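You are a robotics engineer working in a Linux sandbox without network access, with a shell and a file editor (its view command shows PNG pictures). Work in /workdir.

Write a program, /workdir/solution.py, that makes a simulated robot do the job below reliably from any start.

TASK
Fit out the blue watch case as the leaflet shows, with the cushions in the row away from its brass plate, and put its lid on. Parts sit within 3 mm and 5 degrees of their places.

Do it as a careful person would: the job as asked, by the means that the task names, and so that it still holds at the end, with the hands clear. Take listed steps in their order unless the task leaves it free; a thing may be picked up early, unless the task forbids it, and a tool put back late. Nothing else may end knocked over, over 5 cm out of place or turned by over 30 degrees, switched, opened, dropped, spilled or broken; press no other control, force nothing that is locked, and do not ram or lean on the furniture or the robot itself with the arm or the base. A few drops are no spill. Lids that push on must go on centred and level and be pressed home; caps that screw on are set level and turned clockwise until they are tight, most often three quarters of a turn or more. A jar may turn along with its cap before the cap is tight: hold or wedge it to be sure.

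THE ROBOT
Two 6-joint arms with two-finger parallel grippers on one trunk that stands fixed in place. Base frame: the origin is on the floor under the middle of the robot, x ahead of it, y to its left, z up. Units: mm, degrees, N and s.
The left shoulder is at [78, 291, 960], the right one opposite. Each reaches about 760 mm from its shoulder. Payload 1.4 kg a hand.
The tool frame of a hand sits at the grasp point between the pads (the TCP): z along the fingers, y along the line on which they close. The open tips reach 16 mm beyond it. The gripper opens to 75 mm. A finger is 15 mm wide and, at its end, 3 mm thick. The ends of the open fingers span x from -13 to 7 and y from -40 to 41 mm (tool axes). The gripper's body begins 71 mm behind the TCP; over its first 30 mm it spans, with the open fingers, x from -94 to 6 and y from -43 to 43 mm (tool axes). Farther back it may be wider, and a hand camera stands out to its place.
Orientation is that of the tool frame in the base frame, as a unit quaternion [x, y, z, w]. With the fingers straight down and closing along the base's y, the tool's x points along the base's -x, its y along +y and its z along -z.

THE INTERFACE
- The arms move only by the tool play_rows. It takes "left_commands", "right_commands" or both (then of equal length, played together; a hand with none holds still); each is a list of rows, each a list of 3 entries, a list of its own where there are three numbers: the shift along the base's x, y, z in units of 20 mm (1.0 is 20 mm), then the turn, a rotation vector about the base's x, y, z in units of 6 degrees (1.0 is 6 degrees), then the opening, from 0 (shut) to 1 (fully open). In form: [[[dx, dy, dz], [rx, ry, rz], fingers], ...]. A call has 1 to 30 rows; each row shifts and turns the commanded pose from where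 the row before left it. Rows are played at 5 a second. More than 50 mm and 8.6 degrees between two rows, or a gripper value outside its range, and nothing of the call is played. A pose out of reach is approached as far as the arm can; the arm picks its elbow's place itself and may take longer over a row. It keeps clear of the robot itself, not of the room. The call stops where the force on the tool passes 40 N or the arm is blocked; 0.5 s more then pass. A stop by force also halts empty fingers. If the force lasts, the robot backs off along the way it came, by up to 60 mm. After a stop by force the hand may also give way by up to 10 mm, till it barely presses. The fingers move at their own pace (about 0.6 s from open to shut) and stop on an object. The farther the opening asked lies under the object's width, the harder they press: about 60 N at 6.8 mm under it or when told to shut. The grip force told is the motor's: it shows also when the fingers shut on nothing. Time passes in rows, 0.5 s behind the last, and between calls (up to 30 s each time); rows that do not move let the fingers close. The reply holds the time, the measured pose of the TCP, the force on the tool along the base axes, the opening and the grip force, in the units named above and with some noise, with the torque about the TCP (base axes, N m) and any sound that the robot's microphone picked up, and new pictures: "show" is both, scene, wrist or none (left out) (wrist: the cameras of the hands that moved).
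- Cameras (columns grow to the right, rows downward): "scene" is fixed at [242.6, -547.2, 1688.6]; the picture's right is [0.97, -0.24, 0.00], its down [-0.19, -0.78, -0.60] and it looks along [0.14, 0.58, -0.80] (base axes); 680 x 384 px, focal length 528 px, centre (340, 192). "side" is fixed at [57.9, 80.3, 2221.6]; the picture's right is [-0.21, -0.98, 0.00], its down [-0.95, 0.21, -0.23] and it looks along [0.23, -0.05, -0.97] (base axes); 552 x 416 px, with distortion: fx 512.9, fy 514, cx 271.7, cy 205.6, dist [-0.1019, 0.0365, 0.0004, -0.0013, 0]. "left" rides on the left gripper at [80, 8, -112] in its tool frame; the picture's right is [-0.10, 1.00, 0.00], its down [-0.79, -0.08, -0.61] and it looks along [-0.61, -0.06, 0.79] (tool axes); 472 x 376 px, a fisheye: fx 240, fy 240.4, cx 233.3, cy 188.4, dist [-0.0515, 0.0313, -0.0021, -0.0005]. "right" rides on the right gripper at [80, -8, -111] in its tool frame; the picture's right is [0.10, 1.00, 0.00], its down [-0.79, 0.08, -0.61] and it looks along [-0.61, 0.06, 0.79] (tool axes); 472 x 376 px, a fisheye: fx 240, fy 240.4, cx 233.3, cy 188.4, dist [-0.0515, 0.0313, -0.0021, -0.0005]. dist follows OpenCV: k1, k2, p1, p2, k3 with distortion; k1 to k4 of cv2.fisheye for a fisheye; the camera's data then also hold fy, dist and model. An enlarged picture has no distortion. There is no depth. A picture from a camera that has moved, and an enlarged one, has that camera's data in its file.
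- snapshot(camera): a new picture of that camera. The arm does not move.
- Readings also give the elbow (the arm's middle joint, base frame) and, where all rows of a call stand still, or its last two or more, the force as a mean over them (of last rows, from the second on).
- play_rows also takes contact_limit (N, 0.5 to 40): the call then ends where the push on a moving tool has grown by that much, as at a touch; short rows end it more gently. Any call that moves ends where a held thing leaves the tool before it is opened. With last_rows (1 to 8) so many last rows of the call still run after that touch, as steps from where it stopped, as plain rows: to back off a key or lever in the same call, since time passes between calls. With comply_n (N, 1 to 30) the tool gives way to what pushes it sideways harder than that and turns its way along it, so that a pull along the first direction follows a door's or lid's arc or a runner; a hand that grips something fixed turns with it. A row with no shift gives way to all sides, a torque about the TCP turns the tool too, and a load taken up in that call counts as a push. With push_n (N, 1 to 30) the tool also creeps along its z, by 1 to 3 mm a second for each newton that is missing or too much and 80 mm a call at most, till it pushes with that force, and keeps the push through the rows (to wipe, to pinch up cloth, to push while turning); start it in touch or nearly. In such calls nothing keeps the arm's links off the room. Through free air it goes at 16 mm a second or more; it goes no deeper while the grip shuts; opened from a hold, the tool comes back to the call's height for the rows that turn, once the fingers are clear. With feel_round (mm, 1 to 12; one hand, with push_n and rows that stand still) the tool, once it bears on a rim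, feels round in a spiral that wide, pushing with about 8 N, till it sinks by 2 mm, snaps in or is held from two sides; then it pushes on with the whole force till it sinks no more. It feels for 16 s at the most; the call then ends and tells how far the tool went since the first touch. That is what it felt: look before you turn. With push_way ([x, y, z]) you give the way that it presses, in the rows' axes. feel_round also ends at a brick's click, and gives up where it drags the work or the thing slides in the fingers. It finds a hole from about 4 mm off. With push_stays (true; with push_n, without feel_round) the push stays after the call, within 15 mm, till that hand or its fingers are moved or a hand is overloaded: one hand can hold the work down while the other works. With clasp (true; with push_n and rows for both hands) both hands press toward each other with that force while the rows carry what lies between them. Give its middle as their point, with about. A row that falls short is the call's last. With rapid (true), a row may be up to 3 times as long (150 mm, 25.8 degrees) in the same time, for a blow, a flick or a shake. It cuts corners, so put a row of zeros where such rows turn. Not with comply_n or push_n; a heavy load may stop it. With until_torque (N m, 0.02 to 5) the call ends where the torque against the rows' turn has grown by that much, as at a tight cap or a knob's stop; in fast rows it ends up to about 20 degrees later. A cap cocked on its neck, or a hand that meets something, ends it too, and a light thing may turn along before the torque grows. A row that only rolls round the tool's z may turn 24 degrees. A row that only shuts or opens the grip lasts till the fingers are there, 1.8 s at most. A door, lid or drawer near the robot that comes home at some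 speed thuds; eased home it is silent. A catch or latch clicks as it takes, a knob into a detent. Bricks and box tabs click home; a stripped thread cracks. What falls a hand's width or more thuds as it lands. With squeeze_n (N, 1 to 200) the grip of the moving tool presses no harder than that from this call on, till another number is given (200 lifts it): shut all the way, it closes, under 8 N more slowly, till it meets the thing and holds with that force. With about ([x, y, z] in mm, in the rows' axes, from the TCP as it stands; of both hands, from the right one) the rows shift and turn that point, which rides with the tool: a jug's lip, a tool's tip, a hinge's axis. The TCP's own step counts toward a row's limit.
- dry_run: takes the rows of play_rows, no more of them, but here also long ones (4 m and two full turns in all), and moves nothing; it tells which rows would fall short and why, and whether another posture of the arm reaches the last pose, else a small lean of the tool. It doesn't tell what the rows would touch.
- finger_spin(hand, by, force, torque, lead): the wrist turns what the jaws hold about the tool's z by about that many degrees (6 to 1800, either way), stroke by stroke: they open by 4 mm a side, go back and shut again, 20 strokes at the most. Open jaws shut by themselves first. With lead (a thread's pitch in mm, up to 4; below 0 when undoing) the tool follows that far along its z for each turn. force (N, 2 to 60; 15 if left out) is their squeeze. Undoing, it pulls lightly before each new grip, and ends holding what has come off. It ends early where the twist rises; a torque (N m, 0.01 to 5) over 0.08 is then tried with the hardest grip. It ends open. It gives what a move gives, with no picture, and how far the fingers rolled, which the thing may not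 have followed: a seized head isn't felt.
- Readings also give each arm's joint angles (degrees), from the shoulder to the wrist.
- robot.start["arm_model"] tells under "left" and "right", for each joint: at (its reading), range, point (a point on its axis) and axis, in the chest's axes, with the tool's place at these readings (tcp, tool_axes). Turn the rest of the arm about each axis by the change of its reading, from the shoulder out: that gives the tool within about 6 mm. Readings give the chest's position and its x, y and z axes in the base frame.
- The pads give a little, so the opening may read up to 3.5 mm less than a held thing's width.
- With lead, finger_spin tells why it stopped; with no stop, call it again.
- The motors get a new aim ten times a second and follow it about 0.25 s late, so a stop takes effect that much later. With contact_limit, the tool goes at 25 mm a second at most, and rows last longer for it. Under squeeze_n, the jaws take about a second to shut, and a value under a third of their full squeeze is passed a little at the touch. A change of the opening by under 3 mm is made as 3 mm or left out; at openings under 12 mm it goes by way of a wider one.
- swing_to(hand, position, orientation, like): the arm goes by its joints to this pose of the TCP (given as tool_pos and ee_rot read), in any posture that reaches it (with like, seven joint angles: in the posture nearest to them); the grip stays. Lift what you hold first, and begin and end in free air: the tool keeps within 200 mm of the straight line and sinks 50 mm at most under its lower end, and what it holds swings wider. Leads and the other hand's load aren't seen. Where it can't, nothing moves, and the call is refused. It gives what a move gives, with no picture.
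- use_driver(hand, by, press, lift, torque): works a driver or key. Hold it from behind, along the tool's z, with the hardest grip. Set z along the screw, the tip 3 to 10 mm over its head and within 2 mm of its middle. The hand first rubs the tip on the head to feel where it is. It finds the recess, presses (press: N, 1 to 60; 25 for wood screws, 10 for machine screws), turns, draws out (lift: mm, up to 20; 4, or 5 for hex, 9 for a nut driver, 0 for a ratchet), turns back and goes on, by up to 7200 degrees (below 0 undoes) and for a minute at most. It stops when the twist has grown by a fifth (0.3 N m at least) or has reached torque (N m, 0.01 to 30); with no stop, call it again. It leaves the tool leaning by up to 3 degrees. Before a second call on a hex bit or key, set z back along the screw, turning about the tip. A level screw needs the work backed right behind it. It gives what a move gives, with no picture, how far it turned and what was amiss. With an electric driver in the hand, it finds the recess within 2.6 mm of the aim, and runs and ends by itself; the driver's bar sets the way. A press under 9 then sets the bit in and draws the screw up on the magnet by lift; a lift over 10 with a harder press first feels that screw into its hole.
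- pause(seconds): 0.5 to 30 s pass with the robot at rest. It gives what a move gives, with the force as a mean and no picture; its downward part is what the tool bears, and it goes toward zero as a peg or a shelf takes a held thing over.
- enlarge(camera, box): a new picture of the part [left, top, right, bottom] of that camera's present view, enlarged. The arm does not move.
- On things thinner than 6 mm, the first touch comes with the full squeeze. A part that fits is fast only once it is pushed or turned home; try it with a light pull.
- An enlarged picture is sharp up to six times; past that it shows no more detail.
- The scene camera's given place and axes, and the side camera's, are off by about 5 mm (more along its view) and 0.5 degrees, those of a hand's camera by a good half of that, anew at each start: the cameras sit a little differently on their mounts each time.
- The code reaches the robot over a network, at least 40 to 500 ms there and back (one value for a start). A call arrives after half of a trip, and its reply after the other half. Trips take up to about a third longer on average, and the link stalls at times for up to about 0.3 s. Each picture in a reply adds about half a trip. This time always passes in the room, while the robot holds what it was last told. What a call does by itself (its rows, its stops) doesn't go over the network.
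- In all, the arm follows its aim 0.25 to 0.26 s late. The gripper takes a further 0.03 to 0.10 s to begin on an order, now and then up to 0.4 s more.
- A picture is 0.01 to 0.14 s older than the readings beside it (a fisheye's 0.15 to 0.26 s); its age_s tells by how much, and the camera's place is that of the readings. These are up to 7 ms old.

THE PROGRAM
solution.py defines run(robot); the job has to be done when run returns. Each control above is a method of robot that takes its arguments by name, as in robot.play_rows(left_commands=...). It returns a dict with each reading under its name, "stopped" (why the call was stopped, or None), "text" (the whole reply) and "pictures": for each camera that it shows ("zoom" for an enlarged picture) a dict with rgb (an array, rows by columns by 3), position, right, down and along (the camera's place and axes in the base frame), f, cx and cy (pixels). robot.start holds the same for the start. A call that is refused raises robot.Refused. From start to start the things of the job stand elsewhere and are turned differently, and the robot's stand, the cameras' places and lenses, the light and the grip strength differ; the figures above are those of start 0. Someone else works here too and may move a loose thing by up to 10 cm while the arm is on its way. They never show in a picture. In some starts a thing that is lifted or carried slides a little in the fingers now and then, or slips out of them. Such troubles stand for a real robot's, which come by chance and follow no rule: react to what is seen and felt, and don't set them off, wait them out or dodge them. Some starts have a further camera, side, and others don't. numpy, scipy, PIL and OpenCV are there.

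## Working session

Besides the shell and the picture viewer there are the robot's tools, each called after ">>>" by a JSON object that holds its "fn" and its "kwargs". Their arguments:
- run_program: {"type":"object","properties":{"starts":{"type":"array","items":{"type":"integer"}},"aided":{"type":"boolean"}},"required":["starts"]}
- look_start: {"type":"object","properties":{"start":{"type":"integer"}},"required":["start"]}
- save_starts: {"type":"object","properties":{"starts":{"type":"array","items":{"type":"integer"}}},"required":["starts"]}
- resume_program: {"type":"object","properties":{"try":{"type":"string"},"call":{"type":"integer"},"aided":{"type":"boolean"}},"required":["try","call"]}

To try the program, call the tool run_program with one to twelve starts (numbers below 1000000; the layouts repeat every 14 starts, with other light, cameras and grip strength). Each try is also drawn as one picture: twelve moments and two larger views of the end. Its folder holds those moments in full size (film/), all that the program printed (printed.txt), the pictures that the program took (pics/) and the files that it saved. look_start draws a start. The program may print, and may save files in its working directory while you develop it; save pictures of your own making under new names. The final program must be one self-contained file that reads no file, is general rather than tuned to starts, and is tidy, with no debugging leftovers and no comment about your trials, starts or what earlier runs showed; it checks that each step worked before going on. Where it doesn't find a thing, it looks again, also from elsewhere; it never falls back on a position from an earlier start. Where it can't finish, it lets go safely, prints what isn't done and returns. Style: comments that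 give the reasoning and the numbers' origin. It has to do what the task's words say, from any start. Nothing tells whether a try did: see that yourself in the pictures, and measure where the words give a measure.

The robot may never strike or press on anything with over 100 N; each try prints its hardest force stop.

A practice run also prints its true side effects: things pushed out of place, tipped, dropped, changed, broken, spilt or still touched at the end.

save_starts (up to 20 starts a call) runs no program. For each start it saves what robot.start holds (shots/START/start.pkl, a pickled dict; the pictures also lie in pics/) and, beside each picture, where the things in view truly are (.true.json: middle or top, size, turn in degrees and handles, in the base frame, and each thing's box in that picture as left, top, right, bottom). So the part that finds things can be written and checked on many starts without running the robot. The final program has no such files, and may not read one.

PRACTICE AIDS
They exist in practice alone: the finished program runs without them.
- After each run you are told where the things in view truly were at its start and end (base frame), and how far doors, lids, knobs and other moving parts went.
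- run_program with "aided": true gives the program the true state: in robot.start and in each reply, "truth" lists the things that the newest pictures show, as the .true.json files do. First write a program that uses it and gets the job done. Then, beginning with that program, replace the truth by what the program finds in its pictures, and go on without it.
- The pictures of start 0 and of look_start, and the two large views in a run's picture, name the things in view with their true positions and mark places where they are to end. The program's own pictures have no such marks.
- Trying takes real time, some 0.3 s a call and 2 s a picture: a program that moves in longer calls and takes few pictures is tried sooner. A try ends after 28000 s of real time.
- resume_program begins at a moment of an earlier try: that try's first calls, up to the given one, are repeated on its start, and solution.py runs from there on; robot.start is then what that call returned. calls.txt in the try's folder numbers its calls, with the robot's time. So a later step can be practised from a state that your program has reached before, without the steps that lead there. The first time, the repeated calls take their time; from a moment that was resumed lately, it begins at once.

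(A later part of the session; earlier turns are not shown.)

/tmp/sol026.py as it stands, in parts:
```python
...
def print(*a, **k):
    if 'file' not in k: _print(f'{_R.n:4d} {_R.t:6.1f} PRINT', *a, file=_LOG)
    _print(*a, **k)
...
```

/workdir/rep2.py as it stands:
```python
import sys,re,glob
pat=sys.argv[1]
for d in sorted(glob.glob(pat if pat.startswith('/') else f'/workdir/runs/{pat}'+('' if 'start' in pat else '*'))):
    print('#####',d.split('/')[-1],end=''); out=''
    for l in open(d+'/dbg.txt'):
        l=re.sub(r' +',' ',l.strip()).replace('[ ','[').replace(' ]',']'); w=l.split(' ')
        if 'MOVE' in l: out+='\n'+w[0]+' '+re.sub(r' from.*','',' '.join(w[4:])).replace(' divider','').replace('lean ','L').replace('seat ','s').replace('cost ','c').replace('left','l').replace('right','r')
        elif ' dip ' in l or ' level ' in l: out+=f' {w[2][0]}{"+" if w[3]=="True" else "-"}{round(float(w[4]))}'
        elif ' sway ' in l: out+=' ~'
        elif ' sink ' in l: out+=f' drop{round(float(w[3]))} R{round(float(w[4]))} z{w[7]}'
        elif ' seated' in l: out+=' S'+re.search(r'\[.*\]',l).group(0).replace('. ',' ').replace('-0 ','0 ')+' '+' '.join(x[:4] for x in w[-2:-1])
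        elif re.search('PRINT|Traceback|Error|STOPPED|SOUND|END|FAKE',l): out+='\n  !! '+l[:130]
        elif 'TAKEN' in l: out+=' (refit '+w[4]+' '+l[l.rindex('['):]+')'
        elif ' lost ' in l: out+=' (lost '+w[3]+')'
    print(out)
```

>>> {"fn": "run_program", "kwargs": {"starts": [200,201,202,203,204,205,206,207,208,209,212,213]}}

```text
start 200: the program ran to its end; ended at 1262 s after 755 calls; force stops 0; side effects: none; picture: runs/027_start200/film.png
truly, at the start (base frame, mm): watch case middle [521.0, 208.0, 758.0], turned -101.0 degrees; long divider middle [367.0, 223.0, 762.0], turned -96.0 degrees; short divider middle [335.0, 226.0, 762.0], turned -96.0 degrees; short divider middle [303.0, 230.0, 762.0], turned -96.0 degrees; short divider middle [272.0, 233.0, 762.0], turned -96.0 degrees; watch cushion middle [472.0, -166.0, 761.0], turned 14.0 degrees; watch cushion middle [308.0, -23.0, 761.0], turned 1.0 degrees; watch cushion middle [580.0, -147.0, 761.0], turned -15.0 degrees; watch cushion middle [702.0, -46.0, 761.0], turned 158.0 degrees; ring roll middle [295.0, 68.0, 760.0], turned -151.0 degrees; ring roll middle [565.0, 13.0, 760.0], turned 92.0 degrees; ring roll middle [578.0, -59.0, 760.0], turned -11.0 degrees; cufflink pad middle [431.0, 17.0, 760.0], turned -13.0 degrees; stud coffer middle [432.0, -73.0, 761.0], turned -74.0 degrees; case lid middle [450.0, 498.0, 767.0], turned 151.0 degrees; divider holder middle [319.0, 228.0, 749.0], turned -96.0 degrees
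truly, at the end (base frame, mm): watch case middle [517.0, 211.0, 758.0], turned -101.0 degrees; long divider middle [518.0, 211.0, 760.0], turned -101.0 degrees; short divider middle [529.0, 270.0, 760.0], turned 169.0 degrees; short divider middle [517.0, 211.0, 760.0], turned 169.0 degrees; short divider middle [506.0, 152.0, 760.0], turned -11.0 degrees; watch cushion middle [553.0, 235.0, 767.0], turned 79.0 degrees; watch cushion middle [564.0, 291.0, 767.0], turned 79.0 degrees; watch cushion middle [541.0, 175.0, 767.0], turned -101.0 degrees; watch cushion middle [529.0, 117.0, 767.0], turned 79.0 degrees; ring roll middle [510.0, 323.0, 766.0], turned -101.0 degrees; ring roll middle [503.0, 286.0, 766.0], turned -101.0 degrees; ring roll middle [506.0, 304.0, 766.0], turned 79.0 degrees; cufflink pad middle [495.0, 247.0, 766.0], turned -11.0 degrees; stud coffer middle [470.0, 128.0, 767.0], turned -11.0 degrees; case lid middle [518.0, 211.0, 796.0], turned 79.0 degrees; divider holder middle [320.0, 228.0, 749.0], turned -96.0 degrees
Setback: the cushion is not where it was.
The case is fitted out and its lid is on.

start 201: the program ran to its end; ended at 1563 s after 821 calls; force stops 0; side effects: none; picture: runs/027_start201/film.png
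truly, at the start (base frame, mm): watch case middle [593.0, 111.0, 758.0], turned -90.0 degrees; long divider middle [483.0, 108.0, 762.0], turned -96.0 degrees; short divider middle [451.0, 112.0, 762.0], turned -96.0 degrees; short divider middle [419.0, 115.0, 762.0], turned -96.0 degrees; short divider middle [387.0, 118.0, 762.0], turned -96.0 degrees; watch cushion middle [546.0, -63.0, 761.0], turned -9.0 degrees; watch cushion middle [463.0, -127.0, 761.0], turned -143.0 degrees; watch cushion middle [675.0, -96.0, 761.0], turned 152.0 degrees; watch cushion middle [673.0, -191.0, 761.0], turned 176.0 degrees; ring roll middle [410.0, -247.0, 760.0], turned -41.0 degrees; ring roll middle [535.0, -138.0, 760.0], turned -13.0 degrees; ring roll middle [651.0, -269.0, 760.0], turned -65.0 degrees; cufflink pad middle [413.0, -40.0, 760.0], turned -153.0 degrees; stud coffer middle [491.0, -230.0, 761.0], turned 148.0 degrees; case lid middle [541.0, 408.0, 767.0], turned 29.0 degrees; divider holder middle [435.0, 113.0, 749.0], turned -96.0 degrees
truly, at the end (base frame, mm): watch case middle [578.0, 161.0, 758.0], turned -87.0 degrees; long divider middle [579.0, 161.0, 760.0], turned -87.0 degrees; short divider middle [576.0, 222.0, 760.0], turned 3.0 degrees; short divider middle [579.0, 161.0, 760.0], turned 3.0 degrees; short divider middle [582.0, 102.0, 760.0], turned 3.0 degrees; watch cushion middle [607.0, 193.0, 767.0], turned 93.0 degrees; watch cushion middle [604.0, 254.0, 767.0], turned -88.0 degrees; watch cushion middle [611.0, 132.0, 767.0], turned 91.0 degrees; watch cushion middle [613.0, 74.0, 767.0], turned -88.0 degrees; ring roll middle [544.0, 268.0, 766.0], turned -86.0 degrees; ring roll middle [545.0, 231.0, 766.0], turned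 -87.0 degrees; ring roll middle [545.0, 249.0, 766.0], turned 93.0 degrees; cufflink pad middle [548.0, 190.0, 766.0], turned -178.0 degrees; stud coffer middle [554.0, 71.0, 767.0], turned -177.0 degrees; case lid middle [580.0, 161.0, 796.0], turned -87.0 degrees; thumb nut middle [450.0, 575.0, 747.0], turned -90.0 degrees
Setback: the cushion has been moved.
Setback: the grip on the cushion missed.
The case is fitted out and its lid is on.

start 202: the program ran to its end; ended at 1487 s after 913 calls; force stops 0; side effects: none; picture: runs/027_start202/film.png
truly, at the start (base frame, mm): watch case middle [547.0, 129.0, 758.0], turned -84.0 degrees; long divider middle [436.0, 110.0, 762.0], turned -90.0 degrees; short divider middle [404.0, 110.0, 762.0], turned -90.0 degrees; short divider middle [372.0, 110.0, 762.0], turned -90.0 degrees; short divider middle [340.0, 110.0, 762.0], turned -90.0 degrees; watch cushion middle [610.0, -63.0, 761.0], turned 179.0 degrees; watch cushion middle [519.0, -119.0, 761.0], turned -51.0 degrees; watch cushion middle [629.0, -135.0, 761.0], turned 71.0 degrees; watch cushion middle [607.0, -227.0, 761.0], turned -78.0 degrees; ring roll middle [401.0, -19.0, 760.0], turned -5.0 degrees; ring roll middle [455.0, -226.0, 760.0], turned -94.0 degrees; ring roll middle [344.0, -165.0, 760.0], turned -100.0 degrees; cufflink pad middle [338.0, -240.0, 760.0], turned 177.0 degrees; stud coffer middle [428.0, -108.0, 761.0], turned 5.0 degrees; case lid middle [461.0, 379.0, 767.0], turned -13.0 degrees; thumb nut middle [400.0, 575.0, 747.0], turned -90.0 degrees
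truly, at the end (base frame, mm): watch case middle [544.0, 126.0, 758.0], turned -84.0 degrees; long divider middle [545.0, 126.0, 760.0], turned -84.0 degrees; short divider middle [539.0, 186.0, 760.0], turned 6.0 degrees; short divider middle [545.0, 126.0, 760.0], turned 6.0 degrees; short divider middle [551.0, 67.0, 760.0], turned 6.0 degrees; watch cushion middle [578.0, 99.0, 767.0], turned -84.0 degrees; watch cushion middle [566.0, 219.0, 767.0], turned -84.0 degrees; watch cushion middle [583.0, 40.0, 767.0], turned 95.0 degrees; watch cushion middle [571.0, 159.0, 767.0], turned 96.0 degrees; ring roll middle [504.0, 232.0, 766.0], turned 95.0 degrees; ring roll middle [507.0, 213.0, 766.0], turned -84.0 degrees; ring roll middle [508.0, 195.0, 766.0], turned -84.0 degrees; cufflink pad middle [513.0, 153.0, 766.0], turned 95.0 degrees; stud coffer middle [525.0, 34.0, 767.0], turned 96.0 degrees; case lid middle [545.0, 126.0, 796.0], turned -84.0 degrees; thumb nut middle [400.0, 575.0, 747.0], turned -90.0 degrees
Setback: stopped in row 5 (left hand): the held thing left the tool; the commanded pose is now the measured one.
The short divider has slipped out of the hand.
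Setback: the cushion has been moved.
The cushion sits badly, and is taken out again.
Setback: the cushion is not where it was.
Setback: the cushion is not where it was.
The case is fitted out and its lid is on.

start 203: the program ran to its end; ended at 1411 s after 752 calls; force stops 0; side effects: none; picture: runs/027_start203/film.png
truly, at the start (base frame, mm): watch case middle [590.0, 19.0, 758.0], turned -86.0 degrees; long divider middle [444.0, -8.0, 762.0], turned -67.0 degrees; short divider middle [415.0, -20.0, 762.0], turned -67.0 degrees; short divider middle [385.0, -33.0, 762.0], turned -67.0 degrees; short divider middle [356.0, -45.0, 762.0], turned -67.0 degrees; watch cushion middle [729.0, -311.0, 761.0], turned 102.0 degrees; watch cushion middle [650.0, -271.0, 761.0], turned -4.0 degrees; watch cushion middle [653.0, -195.0, 761.0], turned -107.0 degrees; watch cushion middle [489.0, -362.0, 761.0], turned 34.0 degrees; ring roll middle [357.0, -277.0, 760.0], turned -32.0 degrees; ring roll middle [567.0, -252.0, 760.0], turned -101.0 degrees; ring roll middle [367.0, -168.0, 760.0], turned -177.0 degrees; cufflink pad middle [461.0, -180.0, 760.0], turned 69.0 degrees; stud coffer middle [373.0, -360.0, 761.0], turned 157.0 degrees; case lid middle [470.0, 307.0, 767.0], turned -54.0 degrees; thumb nut middle [400.0, 475.0, 747.0], turned -90.0 degrees
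truly, at the end (base frame, mm): watch case middle [535.0, 26.0, 758.0], turned -75.0 degrees; long divider middle [536.0, 27.0, 760.0], turned -75.0 degrees; short divider middle [520.0, 85.0, 760.0], turned 15.0 degrees; short divider middle [536.0, 26.0, 760.0], turned -165.0 degrees; short divider middle [551.0, -31.0, 760.0], turned -165.0 degrees; watch cushion middle [588.0, -52.0, 767.0], turned 106.0 degrees; watch cushion middle [572.0, 6.0, 767.0], turned 105.0 degrees; watch cushion middle [557.0, 64.0, 767.0], turned -76.0 degrees; ring roll middle [489.0, 88.0, 766.0], turned 105.0 degrees; ring roll middle [484.0, 105.0, 766.0], turned -75.0 degrees; ring roll middle [478.0, 124.0, 766.0], turned -75.0 degrees; cufflink pad middle [499.0, 47.0, 766.0], turned 15.0 degrees; stud coffer middle [531.0, -68.0, 767.0], turned 105.0 degrees; case lid middle [536.0, 26.0, 796.0], turned -75.0 degrees; bearing cap middle [400.0, 605.0, 746.0], turned -90.0 degrees; bearing cap middle [400.0, 670.0, 746.0], turned -90.0 degrees
The case is fitted out and its lid is on.

start 204: the program ran to its end; ended at 1933 s after 1012 calls; force stops 0; side effects: none; picture: runs/027_start204/film.png
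truly, at the start (base frame, mm): watch case middle [609.0, 54.0, 758.0], turned -80.0 degrees; long divider middle [457.0, 58.0, 762.0], turned -92.0 degrees; short divider middle [425.0, 59.0, 762.0], turned -92.0 degrees; short divider middle [393.0, 60.0, 762.0], turned -92.0 degrees; short divider middle [361.0, 61.0, 762.0], turned -92.0 degrees; watch cushion middle [473.0, -309.0, 761.0], turned 87.0 degrees; watch cushion middle [550.0, -177.0, 761.0], turned 27.0 degrees; watch cushion middle [556.0, -326.0, 761.0], turned -91.0 degrees; watch cushion middle [711.0, -294.0, 761.0], turned 75.0 degrees; ring roll middle [483.0, -158.0, 760.0], turned -4.0 degrees; ring roll middle [390.0, -89.0, 760.0], turned 46.0 degrees; ring roll middle [720.0, -192.0, 760.0], turned 58.0 degrees; cufflink pad middle [385.0, -288.0, 760.0], turned 64.0 degrees; stud coffer middle [408.0, -202.0, 761.0], turned -92.0 degrees; case lid middle [531.0, 355.0, 767.0], turned 131.0 degrees; divider holder middle [409.0, 59.0, 749.0], turned -92.0 degrees
truly, at the end (base frame, mm): watch case middle [549.0, 72.0, 758.0], turned -87.0 degrees; long divider middle [550.0, 72.0, 760.0], turned -87.0 degrees; short divider middle [547.0, 132.0, 760.0], turned 3.0 degrees; short divider middle [550.0, 72.0, 760.0], turned 3.0 degrees; short divider middle [553.0, 12.0, 760.0], turned 3.0 degrees; watch cushion middle [575.0, 163.0, 767.0], turned 93.0 degrees; watch cushion middle [581.0, 44.0, 767.0], turned -87.0 degrees; watch cushion middle [578.0, 104.0, 767.0], turned -87.0 degrees; watch cushion middle [584.0, -16.0, 767.0], turned 93.0 degrees; ring roll middle [517.0, 142.0, 766.0], turned 93.0 degrees; ring roll middle [514.0, 179.0, 766.0], turned 93.0 degrees; ring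 roll middle [516.0, 161.0, 766.0], turned 93.0 degrees; cufflink pad middle [518.0, 101.0, 766.0], turned -87.0 degrees; stud coffer middle [525.0, -19.0, 767.0], turned -176.0 degrees; case lid middle [550.0, 71.0, 796.0], turned 93.0 degrees; thumb nut middle [450.0, 525.0, 747.0], turned -90.0 degrees
The long divider does not go in as it is held, and is put back.
The long divider does not go in as it is held, and is put back.
The case is fitted out and its lid is on.

start 205: the program ran to its end; ended at 1314 s after 769 calls; force stops 0; side effects: none; picture: runs/027_start205/film.png
truly, at the start (base frame, mm): watch case middle [569.0, 21.0, 758.0], turned -94.0 degrees; long divider middle [423.0, 56.0, 762.0], turned -103.0 degrees; short divider middle [392.0, 63.0, 762.0], turned -103.0 degrees; short divider middle [361.0, 71.0, 762.0], turned -103.0 degrees; short divider middle [329.0, 78.0, 762.0], turned -103.0 degrees; watch cushion middle [479.0, -155.0, 761.0], turned -82.0 degrees; watch cushion middle [370.0, -341.0, 761.0], turned 172.0 degrees; watch cushion middle [621.0, -164.0, 761.0], turned 144.0 degrees; watch cushion middle [568.0, -253.0, 761.0], turned -85.0 degrees; ring roll middle [375.0, -182.0, 760.0], turned -78.0 degrees; ring roll middle [564.0, -346.0, 760.0], turned -30.0 degrees; ring roll middle [664.0, -342.0, 760.0], turned 129.0 degrees; cufflink pad middle [336.0, -96.0, 760.0], turned 18.0 degrees; stud coffer middle [370.0, -247.0, 761.0], turned -14.0 degrees; case lid middle [485.0, 311.0, 767.0], turned 21.0 degrees; thumb nut middle [400.0, 475.0, 747.0], turned -90.0 degrees
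truly, at the end (base frame, mm): watch case middle [529.0, 49.0, 758.0], turned -97.0 degrees; long divider middle [530.0, 49.0, 760.0], turned -97.0 degrees; short divider middle [537.0, 109.0, 760.0], turned -7.0 degrees; short divider middle [530.0, 49.0, 760.0], turned -6.0 degrees; short divider middle [523.0, -10.0, 760.0], turned 173.0 degrees; watch cushion middle [570.0, 135.0, 767.0], turned -97.0 degrees; watch cushion middle [563.0, 76.0, 767.0], turned 82.0 degrees; watch cushion middle [556.0, 16.0, 767.0], turned 84.0 degrees; watch cushion middle [550.0, -43.0, 767.0], turned -97.0 degrees; ring roll middle [513.0, 160.0, 766.0], turned 83.0 degrees; ring roll middle [509.0, 123.0, 766.0], turned 83.0 degrees; ring roll middle [511.0, 141.0, 766.0], turned -97.0 degrees; cufflink pad middle [504.0, 81.0, 766.0], turned -6.0 degrees; stud coffer middle [490.0, -37.0, 767.0], turned -97.0 degrees; case lid middle [531.0, 48.0, 796.0], turned -97.0 degrees; thumb nut middle [400.0, 535.0, 747.0], turned -90.0 degrees
The case is fitted out and its lid is on.

start 206: the program ran to its end; ended at 1292 s after 739 calls; force stops 0; side effects: none; picture: runs/027_start206/film.png
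truly, at the start (base frame, mm): watch case middle [569.0, 110.0, 758.0], turned -91.0 degrees; long divider middle [436.0, 110.0, 762.0], turned -90.0 degrees; short divider middle [404.0, 110.0, 762.0], turned -90.0 degrees; short divider middle [372.0, 110.0, 762.0], turned -90.0 degrees; short divider middle [340.0, 110.0, 762.0], turned -90.0 degrees; watch cushion middle [553.0, -68.0, 761.0], turned -75.0 degrees; watch cushion middle [606.0, -261.0, 761.0], turned 54.0 degrees; watch cushion middle [625.0, -147.0, 761.0], turned 129.0 degrees; watch cushion middle [372.0, -252.0, 761.0], turned 74.0 degrees; ring roll middle [420.0, -135.0, 760.0], turned -68.0 degrees; ring roll middle [332.0, -67.0, 760.0], turned 116.0 degrees; ring roll middle [431.0, -60.0, 760.0], turned -144.0 degrees; cufflink pad middle [347.0, 229.0, 760.0], turned 122.0 degrees; stud coffer middle [501.0, -148.0, 761.0], turned -176.0 degrees; case lid middle [434.0, 377.0, 767.0], turned -10.0 degrees; divider holder middle [388.0, 110.0, 749.0], turned -90.0 degrees
truly, at the end (base frame, mm): watch case middle [530.0, 133.0, 758.0], turned -87.0 degrees; long divider middle [531.0, 133.0, 760.0], turned -87.0 degrees; short divider middle [528.0, 193.0, 760.0], turned 3.0 degrees; short divider middle [531.0, 133.0, 760.0], turned 3.0 degrees; short divider middle [534.0, 74.0, 760.0], turned 3.0 degrees; watch cushion middle [559.0, 165.0, 767.0], turned -87.0 degrees; watch cushion middle [562.0, 105.0, 767.0], turned -87.0 degrees; watch cushion middle [565.0, 44.0, 767.0], turned 92.0 degrees; watch cushion middle [556.0, 224.0, 767.0], turned 93.0 degrees; ring roll middle [497.0, 222.0, 766.0], turned 93.0 degrees; ring roll middle [495.0, 241.0, 766.0], turned 93.0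 degrees; ring roll middle [498.0, 203.0, 766.0], turned -87.0 degrees; cufflink pad middle [500.0, 163.0, 766.0], turned 3.0 degrees; stud coffer middle [506.0, 43.0, 767.0], turned 3.0 degrees; case lid middle [532.0, 133.0, 796.0], turned -87.0 degrees; thumb nut middle [400.0, 575.0, 747.0], turned -90.0 degrees
The case is fitted out and its lid is on.

start 207: the program ran to its end; ended at 1612 s after 901 calls; force stops 0; side effects: none; picture: runs/027_start207/film.png
truly, at the start (base frame, mm): watch case middle [669.0, -6.0, 758.0], turned -124.0 degrees; long divider middle [591.0, 122.0, 762.0], turned -131.0 degrees; short divider middle [567.0, 143.0, 762.0], turned -131.0 degrees; short divider middle [543.0, 164.0, 762.0], turned -131.0 degrees; short divider middle [518.0, 185.0, 762.0], turned -131.0 degrees; watch cushion middle [582.0, -173.0, 761.0], turned -128.0 degrees; watch cushion middle [675.0, -351.0, 761.0], turned -26.0 degrees; watch cushion middle [482.0, -156.0, 761.0], turned -98.0 degrees; watch cushion middle [476.0, -343.0, 761.0], turned 124.0 degrees; ring roll middle [349.0, 34.0, 760.0], turned -157.0 degrees; ring roll middle [335.0, -161.0, 760.0], turned 156.0 degrees; ring roll middle [407.0, -84.0, 760.0], turned -72.0 degrees; cufflink pad middle [426.0, 65.0, 760.0], turned -96.0 degrees; stud coffer middle [299.0, -95.0, 761.0], turned 135.0 degrees; case lid middle [792.0, 222.0, 767.0], turned -41.0 degrees; divider holder middle [555.0, 153.0, 749.0], turned -131.0 degrees
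truly, at the end (base frame, mm): watch case middle [529.0, -220.0, 758.0], turned -122.0 degrees; long divider middle [530.0, -220.0, 760.0], turned -122.0 degrees; short divider middle [561.0, -169.0, 760.0], turned 148.0 degrees; short divider middle [529.0, -220.0, 760.0], turned 148.0 degrees; short divider middle [498.0, -271.0, 760.0], turned 148.0 degrees; watch cushion middle [538.0, -263.0, 767.0], turned -122.0 degrees; watch cushion middle [507.0, -314.0, 767.0], turned -121.0 degrees; watch cushion middle [602.0, -160.0, 767.0], turned -122.0 degrees; watch cushion middle [571.0, -211.0, 767.0], turned -122.0 degrees; ring roll middle [551.0, -128.0, 766.0], turned 59.0 degrees; ring roll middle [561.0, -112.0, 766.0], turned 59.0 degrees; ring roll middle [541.0, -144.0, 766.0], turned -121.0 degrees; cufflink pad middle [520.0, -179.0, 766.0], turned 148.0 degrees; stud coffer middle [458.0, -281.0, 767.0], turned -32.0 degrees; case lid middle [530.0, -220.0, 796.0], turned -122.0 degrees
Setback: the case has been moved.
The cushion sits badly, and is taken out again.
Setback: the grip on the cushion missed.
Setback: the grip on the cushion missed.
The cushion sits badly, and is taken out again.
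The case is fitted out and its lid is on.

start 208: the program ran to its end; ended at 1373 s after 808 calls; force stops 0; side effects: none; picture: runs/027_start208/film.png
truly, at the start (base frame, mm): watch case middle [610.0, 57.0, 758.0], turned -88.0 degrees; long divider middle [460.0, 60.0, 762.0], turned -90.0 degrees; short divider middle [428.0, 61.0, 762.0], turned -90.0 degrees; short divider middle [396.0, 61.0, 762.0], turned -90.0 degrees; short divider middle [364.0, 61.0, 762.0], turned -90.0 degrees; watch cushion middle [522.0, -262.0, 761.0], turned -1.0 degrees; watch cushion middle [582.0, -151.0, 761.0], turned 51.0 degrees; watch cushion middle [682.0, -293.0, 761.0], turned -133.0 degrees; watch cushion middle [686.0, -176.0, 761.0], turned -4.0 degrees; ring roll middle [461.0, -314.0, 760.0], turned -6.0 degrees; ring roll middle [399.0, -71.0, 760.0], turned -109.0 degrees; ring roll middle [496.0, -206.0, 760.0], turned 99.0 degrees; cufflink pad middle [377.0, -149.0, 760.0], turned -16.0 degrees; stud coffer middle [394.0, -274.0, 761.0], turned 129.0 degrees; case lid middle [465.0, 338.0, 767.0], turned -100.0 degrees; thumb nut middle [450.0, 525.0, 747.0], turned -90.0 degrees
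truly, at the end (base frame, mm): watch case middle [552.0, 25.0, 758.0], turned -97.0 degrees; long divider middle [552.0, 25.0, 760.0], turned -97.0 degrees; short divider middle [560.0, 85.0, 760.0], turned -7.0 degrees; short divider middle [553.0, 24.0, 760.0], turned -7.0 degrees; short divider middle [545.0, -35.0, 760.0], turned 173.0 degrees; watch cushion middle [593.0, 110.0, 767.0], turned -96.0 degrees; watch cushion middle [586.0, 52.0, 767.0], turned 83.0 degrees; watch cushion middle [571.0, -68.0, 767.0], turned -97.0 degrees; watch cushion middle [578.0, -8.0, 767.0], turned 83.0 degrees; ring roll middle [535.0, 118.0, 766.0], turned -97.0 degrees; ring roll middle [537.0, 136.0, 766.0], turned -97.0 degrees; ring roll middle [532.0, 99.0, 766.0], turned 83.0 degrees; stud coffer middle [511.0, -61.0, 767.0], turned 83.0 degrees; case lid middle [553.0, 25.0, 796.0], turned -97.0 degrees; thumb nut middle [450.0, 525.0, 747.0], turned -90.0 degrees; thumb nut middle [450.0, 585.0, 747.0], turned -90.0 degrees
The case is fitted out and its lid is on.

start 209: the program ran to its end; ended at 1271 s after 698 calls; force stops 0; side effects: none; picture: runs/027_start209/film.png
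truly, at the start (base frame, mm): watch case middle [586.0, 71.0, 758.0], turned -93.0 degrees; long divider middle [464.0, 74.0, 762.0], turned -80.0 degrees; short divider middle [433.0, 69.0, 762.0], turned -80.0 degrees; short divider middle [401.0, 63.0, 762.0], turned -80.0 degrees; short divider middle [370.0, 57.0, 762.0], turned -80.0 degrees; watch cushion middle [675.0, -142.0, 761.0], turned -83.0 degrees; watch cushion middle [532.0, -318.0, 761.0], turned 71.0 degrees; watch cushion middle [401.0, -289.0, 761.0], turned 8.0 degrees; watch cushion middle [608.0, -218.0, 761.0], turned 80.0 degrees; ring roll middle [345.0, 281.0, 760.0], turned 160.0 degrees; ring roll middle [316.0, -239.0, 760.0], turned 53.0 degrees; ring roll middle [374.0, -50.0, 760.0], turned -62.0 degrees; cufflink pad middle [482.0, -141.0, 760.0], turned 3.0 degrees; stud coffer middle [395.0, -157.0, 761.0], turned -38.0 degrees; case lid middle [518.0, 357.0, 767.0], turned -45.0 degrees; divider holder middle [417.0, 66.0, 749.0], turned -80.0 degrees
truly, at the end (base frame, mm): watch case middle [555.0, 76.0, 758.0], turned -81.0 degrees; long divider middle [556.0, 76.0, 760.0], turned -81.0 degrees; short divider middle [546.0, 135.0, 760.0], turned 9.0 degrees; short divider middle [556.0, 76.0, 760.0], turned 9.0 degrees; short divider middle [565.0, 17.0, 760.0], turned 9.0 degrees; watch cushion middle [599.0, -7.0, 767.0], turned -81.0 degrees; watch cushion middle [581.0, 110.0, 767.0], turned -81.0 degrees; watch cushion middle [572.0, 168.0, 767.0], turned -80.0 degrees; watch cushion middle [590.0, 51.0, 767.0], turned -81.0 degrees; ring roll middle [509.0, 179.0, 766.0], turned 99.0 degrees; ring roll middle [513.0, 160.0, 766.0], turned 99.0 degrees; ring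 roll middle [515.0, 142.0, 766.0], turned 99.0 degrees; cufflink pad middle [522.0, 101.0, 766.0], turned 99.0 degrees; stud coffer middle [541.0, -17.0, 767.0], turned 10.0 degrees; case lid middle [557.0, 75.0, 796.0], turned -81.0 degrees; thumb nut middle [400.0, 525.0, 747.0], turned -90.0 degrees
Setback: the cushion has been moved.
The case is fitted out and its lid is on.

start 212: the program ran to its end; ended at 1440 s after 775 calls; force stops 0; side effects: none; picture: runs/027_start212/film.png
truly, at the start (base frame, mm): watch case middle [545.0, 114.0, 758.0], turned -89.0 degrees; long divider middle [447.0, 154.0, 762.0], turned -91.0 degrees; short divider middle [415.0, 154.0, 762.0], turned -91.0 degrees; short divider middle [383.0, 155.0, 762.0], turned -91.0 degrees; short divider middle [351.0, 155.0, 762.0], turned -91.0 degrees; watch cushion middle [492.0, -57.0, 761.0], turned 99.0 degrees; watch cushion middle [720.0, -190.0, 761.0], turned -82.0 degrees; watch cushion middle [628.0, -76.0, 761.0], turned -93.0 degrees; watch cushion middle [479.0, -243.0, 761.0], turned -119.0 degrees; ring roll middle [640.0, -245.0, 760.0], turned -19.0 degrees; ring roll middle [451.0, -129.0, 760.0], turned 175.0 degrees; ring roll middle [569.0, -198.0, 760.0], turned -94.0 degrees; cufflink pad middle [344.0, -58.0, 760.0], turned -177.0 degrees; stud coffer middle [333.0, -246.0, 761.0], turned 16.0 degrees; case lid middle [541.0, 407.0, 767.0], turned -4.0 degrees; divider holder middle [399.0, 154.0, 749.0], turned -91.0 degrees
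truly, at the end (base frame, mm): watch case middle [543.0, 111.0, 758.0], turned -89.0 degrees; long divider middle [544.0, 111.0, 760.0], turned -89.0 degrees; short divider middle [543.0, 171.0, 760.0], turned 1.0 degrees; short divider middle [544.0, 111.0, 760.0], turned 1.0 degrees; short divider middle [545.0, 51.0, 760.0], turned 1.0 degrees; watch cushion middle [572.0, 201.0, 767.0], turned 92.0 degrees; watch cushion middle [576.0, 21.0, 767.0], turned -89.0 degrees; watch cushion middle [575.0, 82.0, 767.0], turned 91.0 degrees; watch cushion middle [573.0, 142.0, 767.0], turned -89.0 degrees; ring roll middle [511.0, 201.0, 766.0], turned 92.0 degrees; ring roll middle [512.0, 219.0, 766.0], turned 91.0 degrees; ring roll middle [512.0, 182.0, 766.0], turned -89.0 degrees; cufflink pad middle [513.0, 141.0, 766.0], turned -179.0 degrees; stud coffer middle [516.0, 21.0, 767.0], turned 91.0 degrees; case lid middle [545.0, 110.0, 796.0], turned -89.0 degrees; thumb nut middle [400.0, 575.0, 747.0], turned -90.0 degrees
The cushion sits badly, and is taken out again.
The case is fitted out and its lid is on.

start 213: the program ran to its end; ended at 1404 s after 792 calls; force stops 0; side effects: none; picture: runs/027_start213/film.png
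truly, at the start (base frame, mm): watch case middle [564.0, 156.0, 758.0], turned -101.0 degrees; long divider middle [417.0, 134.0, 762.0], turned -97.0 degrees; short divider middle [385.0, 137.0, 762.0], turned -97.0 degrees; short divider middle [353.0, 141.0, 762.0], turned -97.0 degrees; short divider middle [322.0, 145.0, 762.0], turned -97.0 degrees; watch cushion middle [681.0, -65.0, 761.0], turned -58.0 degrees; watch cushion middle [361.0, -175.0, 761.0], turned 18.0 degrees; watch cushion middle [449.0, -136.0, 761.0], turned 130.0 degrees; watch cushion middle [705.0, -177.0, 761.0], turned -159.0 degrees; ring roll middle [579.0, -209.0, 760.0], turned -114.0 degrees; ring roll middle [577.0, -36.0, 760.0], turned -129.0 degrees; ring roll middle [604.0, -140.0, 760.0], turned 112.0 degrees; cufflink pad middle [345.0, 275.0, 760.0], turned -30.0 degrees; stud coffer middle [403.0, -50.0, 761.0], turned 72.0 degrees; case lid middle [470.0, 421.0, 767.0], turned -8.0 degrees; divider holder middle [369.0, 139.0, 749.0], turned -97.0 degrees
truly, at the end (base frame, mm): watch case middle [525.0, 156.0, 758.0], turned -99.0 degrees; long divider middle [526.0, 156.0, 760.0], turned -99.0 degrees; short divider middle [535.0, 216.0, 760.0], turned -9.0 degrees; short divider middle [526.0, 157.0, 760.0], turned -9.0 degrees; short divider middle [516.0, 97.0, 760.0], turned -9.0 degrees; watch cushion middle [550.0, 122.0, 767.0], turned -99.0 degrees; watch cushion middle [569.0, 242.0, 767.0], turned 81.0 degrees; watch cushion middle [541.0, 62.0, 767.0], turned -99.0 degrees; ring roll middle [508.0, 231.0, 766.0], turned 81.0 degrees; ring roll middle [513.0, 268.0, 766.0], turned -99.0 degrees; ring roll middle [509.0, 250.0, 766.0], turned 81.0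 degrees; cufflink pad middle [502.0, 191.0, 766.0], turned 171.0 degrees; stud coffer middle [483.0, 72.0, 767.0], turned 81.0 degrees; case lid middle [526.0, 156.0, 796.0], turned -99.0 degrees; thumb nut middle [400.0, 625.0, 747.0], turned -90.0 degrees; thumb nut middle [400.0, 685.0, 747.0], turned -90.0 degrees
Setback: stopped in row 8 (right hand): the held thing left the tool; the commanded pose is now the measured one.
The cushion has slipped out of the hand.
The cushion sits badly, and is taken out again.
The case is fitted out and its lid is on.
```

```bash
cd /workdir; cat > chk.py <<'E'
"""chk.py file: lines 'name cx cy yaw; x y z yaw; ...' -> offsets from the seats in case axes"""
import sys,numpy as np
S=np.array([(0,0),(-60,0),(60,0)]+[(x,30) for x in(-90,-30,30,90)]+[(-108.6,-30),(-90,-30),(-71.4,-30),(-30,-30),(90,-30)])
for l in open(sys.argv[1]):
    p=[[float(x) for x in q.split()] for q in l.strip().split(';')]; n,cx,cy,yaw=p[0]; a=np.radians(yaw); R=np.array([[np.cos(a),np.sin(a)],[-np.sin(a),np.cos(a)]])
    o=[]
    for x,y in p[1:]:
        q=R@[x-cx-0.5,y-cy]; d=q-S; k=np.hypot(*d.T).argmin(); o.append(f'{S[k][0]:.0f},{S[k][1]:.0f}:({d[k][0]:.1f} {d[k][1]:.1f})')
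    print(int(n),*o)
E
cat > /tmp/r27.txt <<'E'
200 517.2 211 -101; 553 235; 564 291; 541 175; 529 117
201 578.3 161 -87; 607 193; 604 254; 611 132; 613 74
202 544.3 126 -84; 578 99; 566 219; 583 40; 571 159
203 535.3 26.3 -75; 588 -52; 572 6; 557 64
204 549.3 72 -87; 575 163; 581 44; 578 104; 584 -16
205 529.3 49 -97; 570 135; 563 76; 556 16; 550 -43
206 530.3 133 -87; 559 165; 562 105; 565 44; 556 224
207 529 -220 -122; 538 -263; 507 -314; 602 -160; 571 -211
208 552 24.7 -97; 593 110; 586 52; 571 -68; 578 -8
209 555.3 76 -81; 599 -7; 581 110; 572 168; 590 51
212 543.3 111 -89; 572 201; 576 21; 575 82; 573 142
213 525.3 156.3 -99; 550 122; 569 242; 541 62
E
python3 chk.py /tmp/r27.txt; python3 rep2.py 027_start204 | cut -c1-220; python3 rep2.py 027_start207 | cut -c1-220
```

```text
200 -30,30:(-0.3 0.1) -90,30:(2.6 0.2) 30,30:(0.9 -0.3) 90,30:(0.1 -1.0)
201 -30,30:(-0.5 -0.2) -90,30:(-1.6 0.0) 30,30:(0.6 0.6) 90,30:(-1.3 -0.4)
202 30,30:(0.3 0.2) -90,30:(-0.3 0.8) 90,30:(-0.5 -1.0) -30,30:(-0.1 -0.5)
203 90,30:(-0.9 0.2) 30,30:(-1.0 -0.3) -30,30:(-0.9 0.2)
204 -90,30:(0.4 -0.1) 30,30:(-0.4 -0.3) -30,30:(-0.5 -0.2) 90,30:(-0.3 -0.5)
205 -90,30:(-0.3 -0.6) -30,30:(-0.8 -0.3) 30,30:(-0.4 0.0) 90,30:(-1.1 1.3)
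206 -30,30:(-0.5 -0.2) 30,30:(-0.4 -0.3) 90,30:(0.7 -0.5) -90,30:(0.4 -0.1)
207 30,30:(2.0 -0.0) 90,30:(1.6 0.7) -90,30:(0.7 -0.3) -30,30:(0.4 0.4)
208 -90,30:(0.4 -0.2) -30,30:(-1.2 -0.1) 90,30:(-0.2 -0.3) 30,30:(-0.7 -0.7)
209 90,30:(-1.3 -0.3) -30,30:(0.4 0.2) -90,30:(1.7 0.4) 30,30:(0.0 -0.1)
212 -90,30:(0.5 -0.2) 90,30:(0.5 0.6) 30,30:(-0.5 0.7) -30,30:(-0.5 -0.3)
213 30,30:(0.1 -0.7) -90,30:(-1.4 -0.7) 90,30:(0.8 -0.2)
##### 027_start204
20 case l L28 sNone c-33.12
34 case l L20 sNone c-9.43
48 long l L28 s0 c1.22 ~ d-34 ~ d-27 ~ l-43 ~ d-26 ~ l-42 ~ ~ d-26 ~ l-43 ~ d-33
  !! 148 303.6 PRINT The long divider does not go in as it is held, and is put back.
165 long l L20 s0 c1.46 ~ d-28 ~ l-44 ~ d-27 ~ l-45 ~ d-27 ~ l-45 ~ d-34 ~ d-33
  !! 263 532.7 PRINT The long divider does not go in as it is held, and is put back.
280 long l L28 s0 c2.14 d+25 ~ l+22 drop0 R6 z1.4
326 short l L28 s1 c0.53 d+22 l+23 drop0 R4 z-0.6
372 short l L28 s2 c0.68 d+23 l+24 drop0 R4 z-0.7
418 short l L35 s3 c1.68 ~ ~ d-34 ~ d+23 l+23 drop0 R4 z-0.1
479 cushion r L10 sNone c3.55
498 cushion l L20 s4 c2.13 d+27 l+27 drop7 R0 z3.8 S[0.4 -1.2 0 1.7 0 -0.4] 0.9
534 cushion r L20 sNone c4.15
553 cushion l L28 s5 c1.4 d+28 l+25 drop6 R1 z6. S[-0.4 -0.5 0.1 2.1 0 0.1] 0.83
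588 cushion r L0 sNone c6.17
607 cushion l L35 s6 c3.02 d+30 l+26 drop6 R1 z6.5 S[-0.5 -1.1 -0.2 -0.1 -0.3 0.3] 0.85
644 cushion r L54 sNone c8.68
663 cushion r L35 s7 c4.69 d+27 l+28 drop9 R0 z9.5 S[-0.5 -1.1 -0.3 1.2 -0.1 -0.5] 0.84
698 roll l L20 s8 c1.01 d+27 l+25 drop8 R0 z11.7 S[-0.3 0 0.1 0.2 -0.4 0.1] 1.0
742 roll r L10 sNone c3.01
761 roll l L20 s9 c0.76 d+30 l+23 drop6 R1 z9.6 S[0.4 0.1 -0.1 -0.2 0.2 -0.4] 0.98
802 roll r L54 sNone c10.83
821 roll l L20 s10 c2.26 d+28 l+24 drop18 R0 z18.6 S[-0.4 0.2 0.2 -0.1 -0.2 0.] 0.99
859 pad r L10 sNone c4.32
878 pad l L20 s11 c1.88 d+28 l+28 drop16 R1 z18.1 S[-1 -0.4 0.9 0.4 0.1 -0.] 0.9
919 coffer r L42 s12 c6.51 d+28 l+27 drop16 R0 z18.5 S[0 -0.2 1 0.8 -0.1 0.1] 0.88 S[0.2 -0.4 -0.6 2 0.3 -1.] 0.98 S[-0.4 0.8 -1 1.9 0.6 0.] 0.93 S[-0.3 -0.3 -0.9 1.3 -0.2 0.1] 0.92 S[0.1 -0.3 -0.6 1.7 -0.4 -0.6] 0.86
966 lid l L35 s13 c1.36 d+31 l+29 drop0 R5 z-0.1 S[2 0.5 -0.4 -0.8 -0.1 0.6] 0.78
  !! 1012 1932.7 PRINT The case is fitted out and its lid is on.
  !! 1012 1932.7 END wall 2655
##### 027_start207
18 case r L28 sNone c-67.28
32 case r L20 sNone c-14.58
45 case r L20 sNone c-10.87 (lost case)
  !! 48 90.8 PRINT Setback: the case has been moved.
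56 case r L35 sNone c-91.31
69 case r L20 sNone c-35.27
82 long r L35 s0 c2.98 d+21 l+25 drop0 R7 z-0.1
127 short l L48 s1 c3.44 d+22 l+23 drop0 R3 z-0.4
175 case r L28 sNone c-6.91
190 short l L28 s2 c4.21 d+24 l+24 drop0 R5 z0.8
236 short l L28 s3 c3.29 d+22 l+25 drop0 R5 z0.2
281 cushion r L10 sNone c11.36
301 cushion l L48 s4 c9.45 d+27 l+27 drop8 R0 z9.1 S[0.1 -1.1 -0.7 0.6 0.1 0.3] 0.84
336 cushion r L10 sNone c9.31
355 cushion l L42 s5 c6.61 d+31 l+29 drop9 R0 z11.6 S[0 -1.1 -0.5 0 -0.2 0.3] 0.83
389 cushion r L28 sNone c7.94
410 cushion l L42 s6 c6.81 d+29 l+27 drop10 R0 z10.3 S[1.3 -0.8 -0.7 0.5 0.3 0.9] 0.75
444 cushion r L42 sNone c5.08
465 cushion r L28 s7 c1.75 (refit cushion [-1. 0.1 0.9 0.1 1.9 0.]) d+28 l+27 drop8 R1 z9.8 S[2.4 -0.6 -0.1 2.5 1.1 -0.4] 0.9 S[2.8 0.5 -0.3 1.9 1.1 -0.5] 1.0
  !! 503 897.7 PRINT The cushion sits badly, and is taken out again.
503 cushion r L0 s7 c5.17
  !! 511 921.0 PRINT Setback: the grip on the cushion missed.
515 cushion r L20 sNone c6.09
  !! 524 949.5 PRINT Setback: the grip on the cushion missed.
527 cushion r L10 s7 c7.09 d+25 l+25 drop0 R4 z0.1 S[2.9 -0.1 -0.2 0.2 1.6 1.3] 0.9 S[3.3 -0.3 -0.6 0.6 1.4 1.8] 0.91
  !! 571 1027.6 PRINT The cushion sits badly, and is taken out again.
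571 cushion r L10 s7 c6.6 d+28 l+28 drop0 R1 z-0.9 S[0.5 0.6 -0.2 -0.1 0.5 0.9] 0.93
611 case r L28 sNone c-18.85
625 roll r L35 s8 c3.39 d+29 l+21 drop8 R1 z11. S[-0.3 -0.1 0.3 0.2 -0.1 0.3] 0.94
665 roll r L28 s9 c1.53 d+27 l+26 drop7 R1 z7. S[-2.6 -0.4 -0.4 -0.1 -1 0.1] 0.81
706 roll r L28 s10 c3.36 d+27 l+24 drop19 R0 z17.5 S[-0.5 -0.4 -0.4 0.1 -0.3 -0.2] 0.79
743 pad r L28 s11 c1.4 d+28 l+25 drop7 R2 z8.7 S[-0.7 0.1 0.8 0.2 -0.2 -0.2] 0.88
789 coffer r L10 s12 c1.51 d+27 l+27 drop10 R1 z14.2 S[-0.7 0.4 0.7 -0.1 -0.3 -0.1] 0.84 S[-0.5 0.4 -0.8 0.3 1.2 0.5] 0.94 S[-0.2 0.6 -1.1 0.9 0.7 -0.2] 0.9 S[1 0.6 -1.3 0.9 1.1 0.2] 0.94 S[0.9 0.4 -1.4 0.9 0.1 0.8] 0.89
836 lid l L60 sNone c9.03
855 lid r L10 s13 c0.01 d+33 l+30 drop0 R6 z-0.1 S[0.1 0.3 0.3 0.1 -0.1 -0.1] 0.82
  !! 901 1612.4 PRINT The case is fitted out and its lid is on.
  !! 901 1612.4 END wall 2335
```

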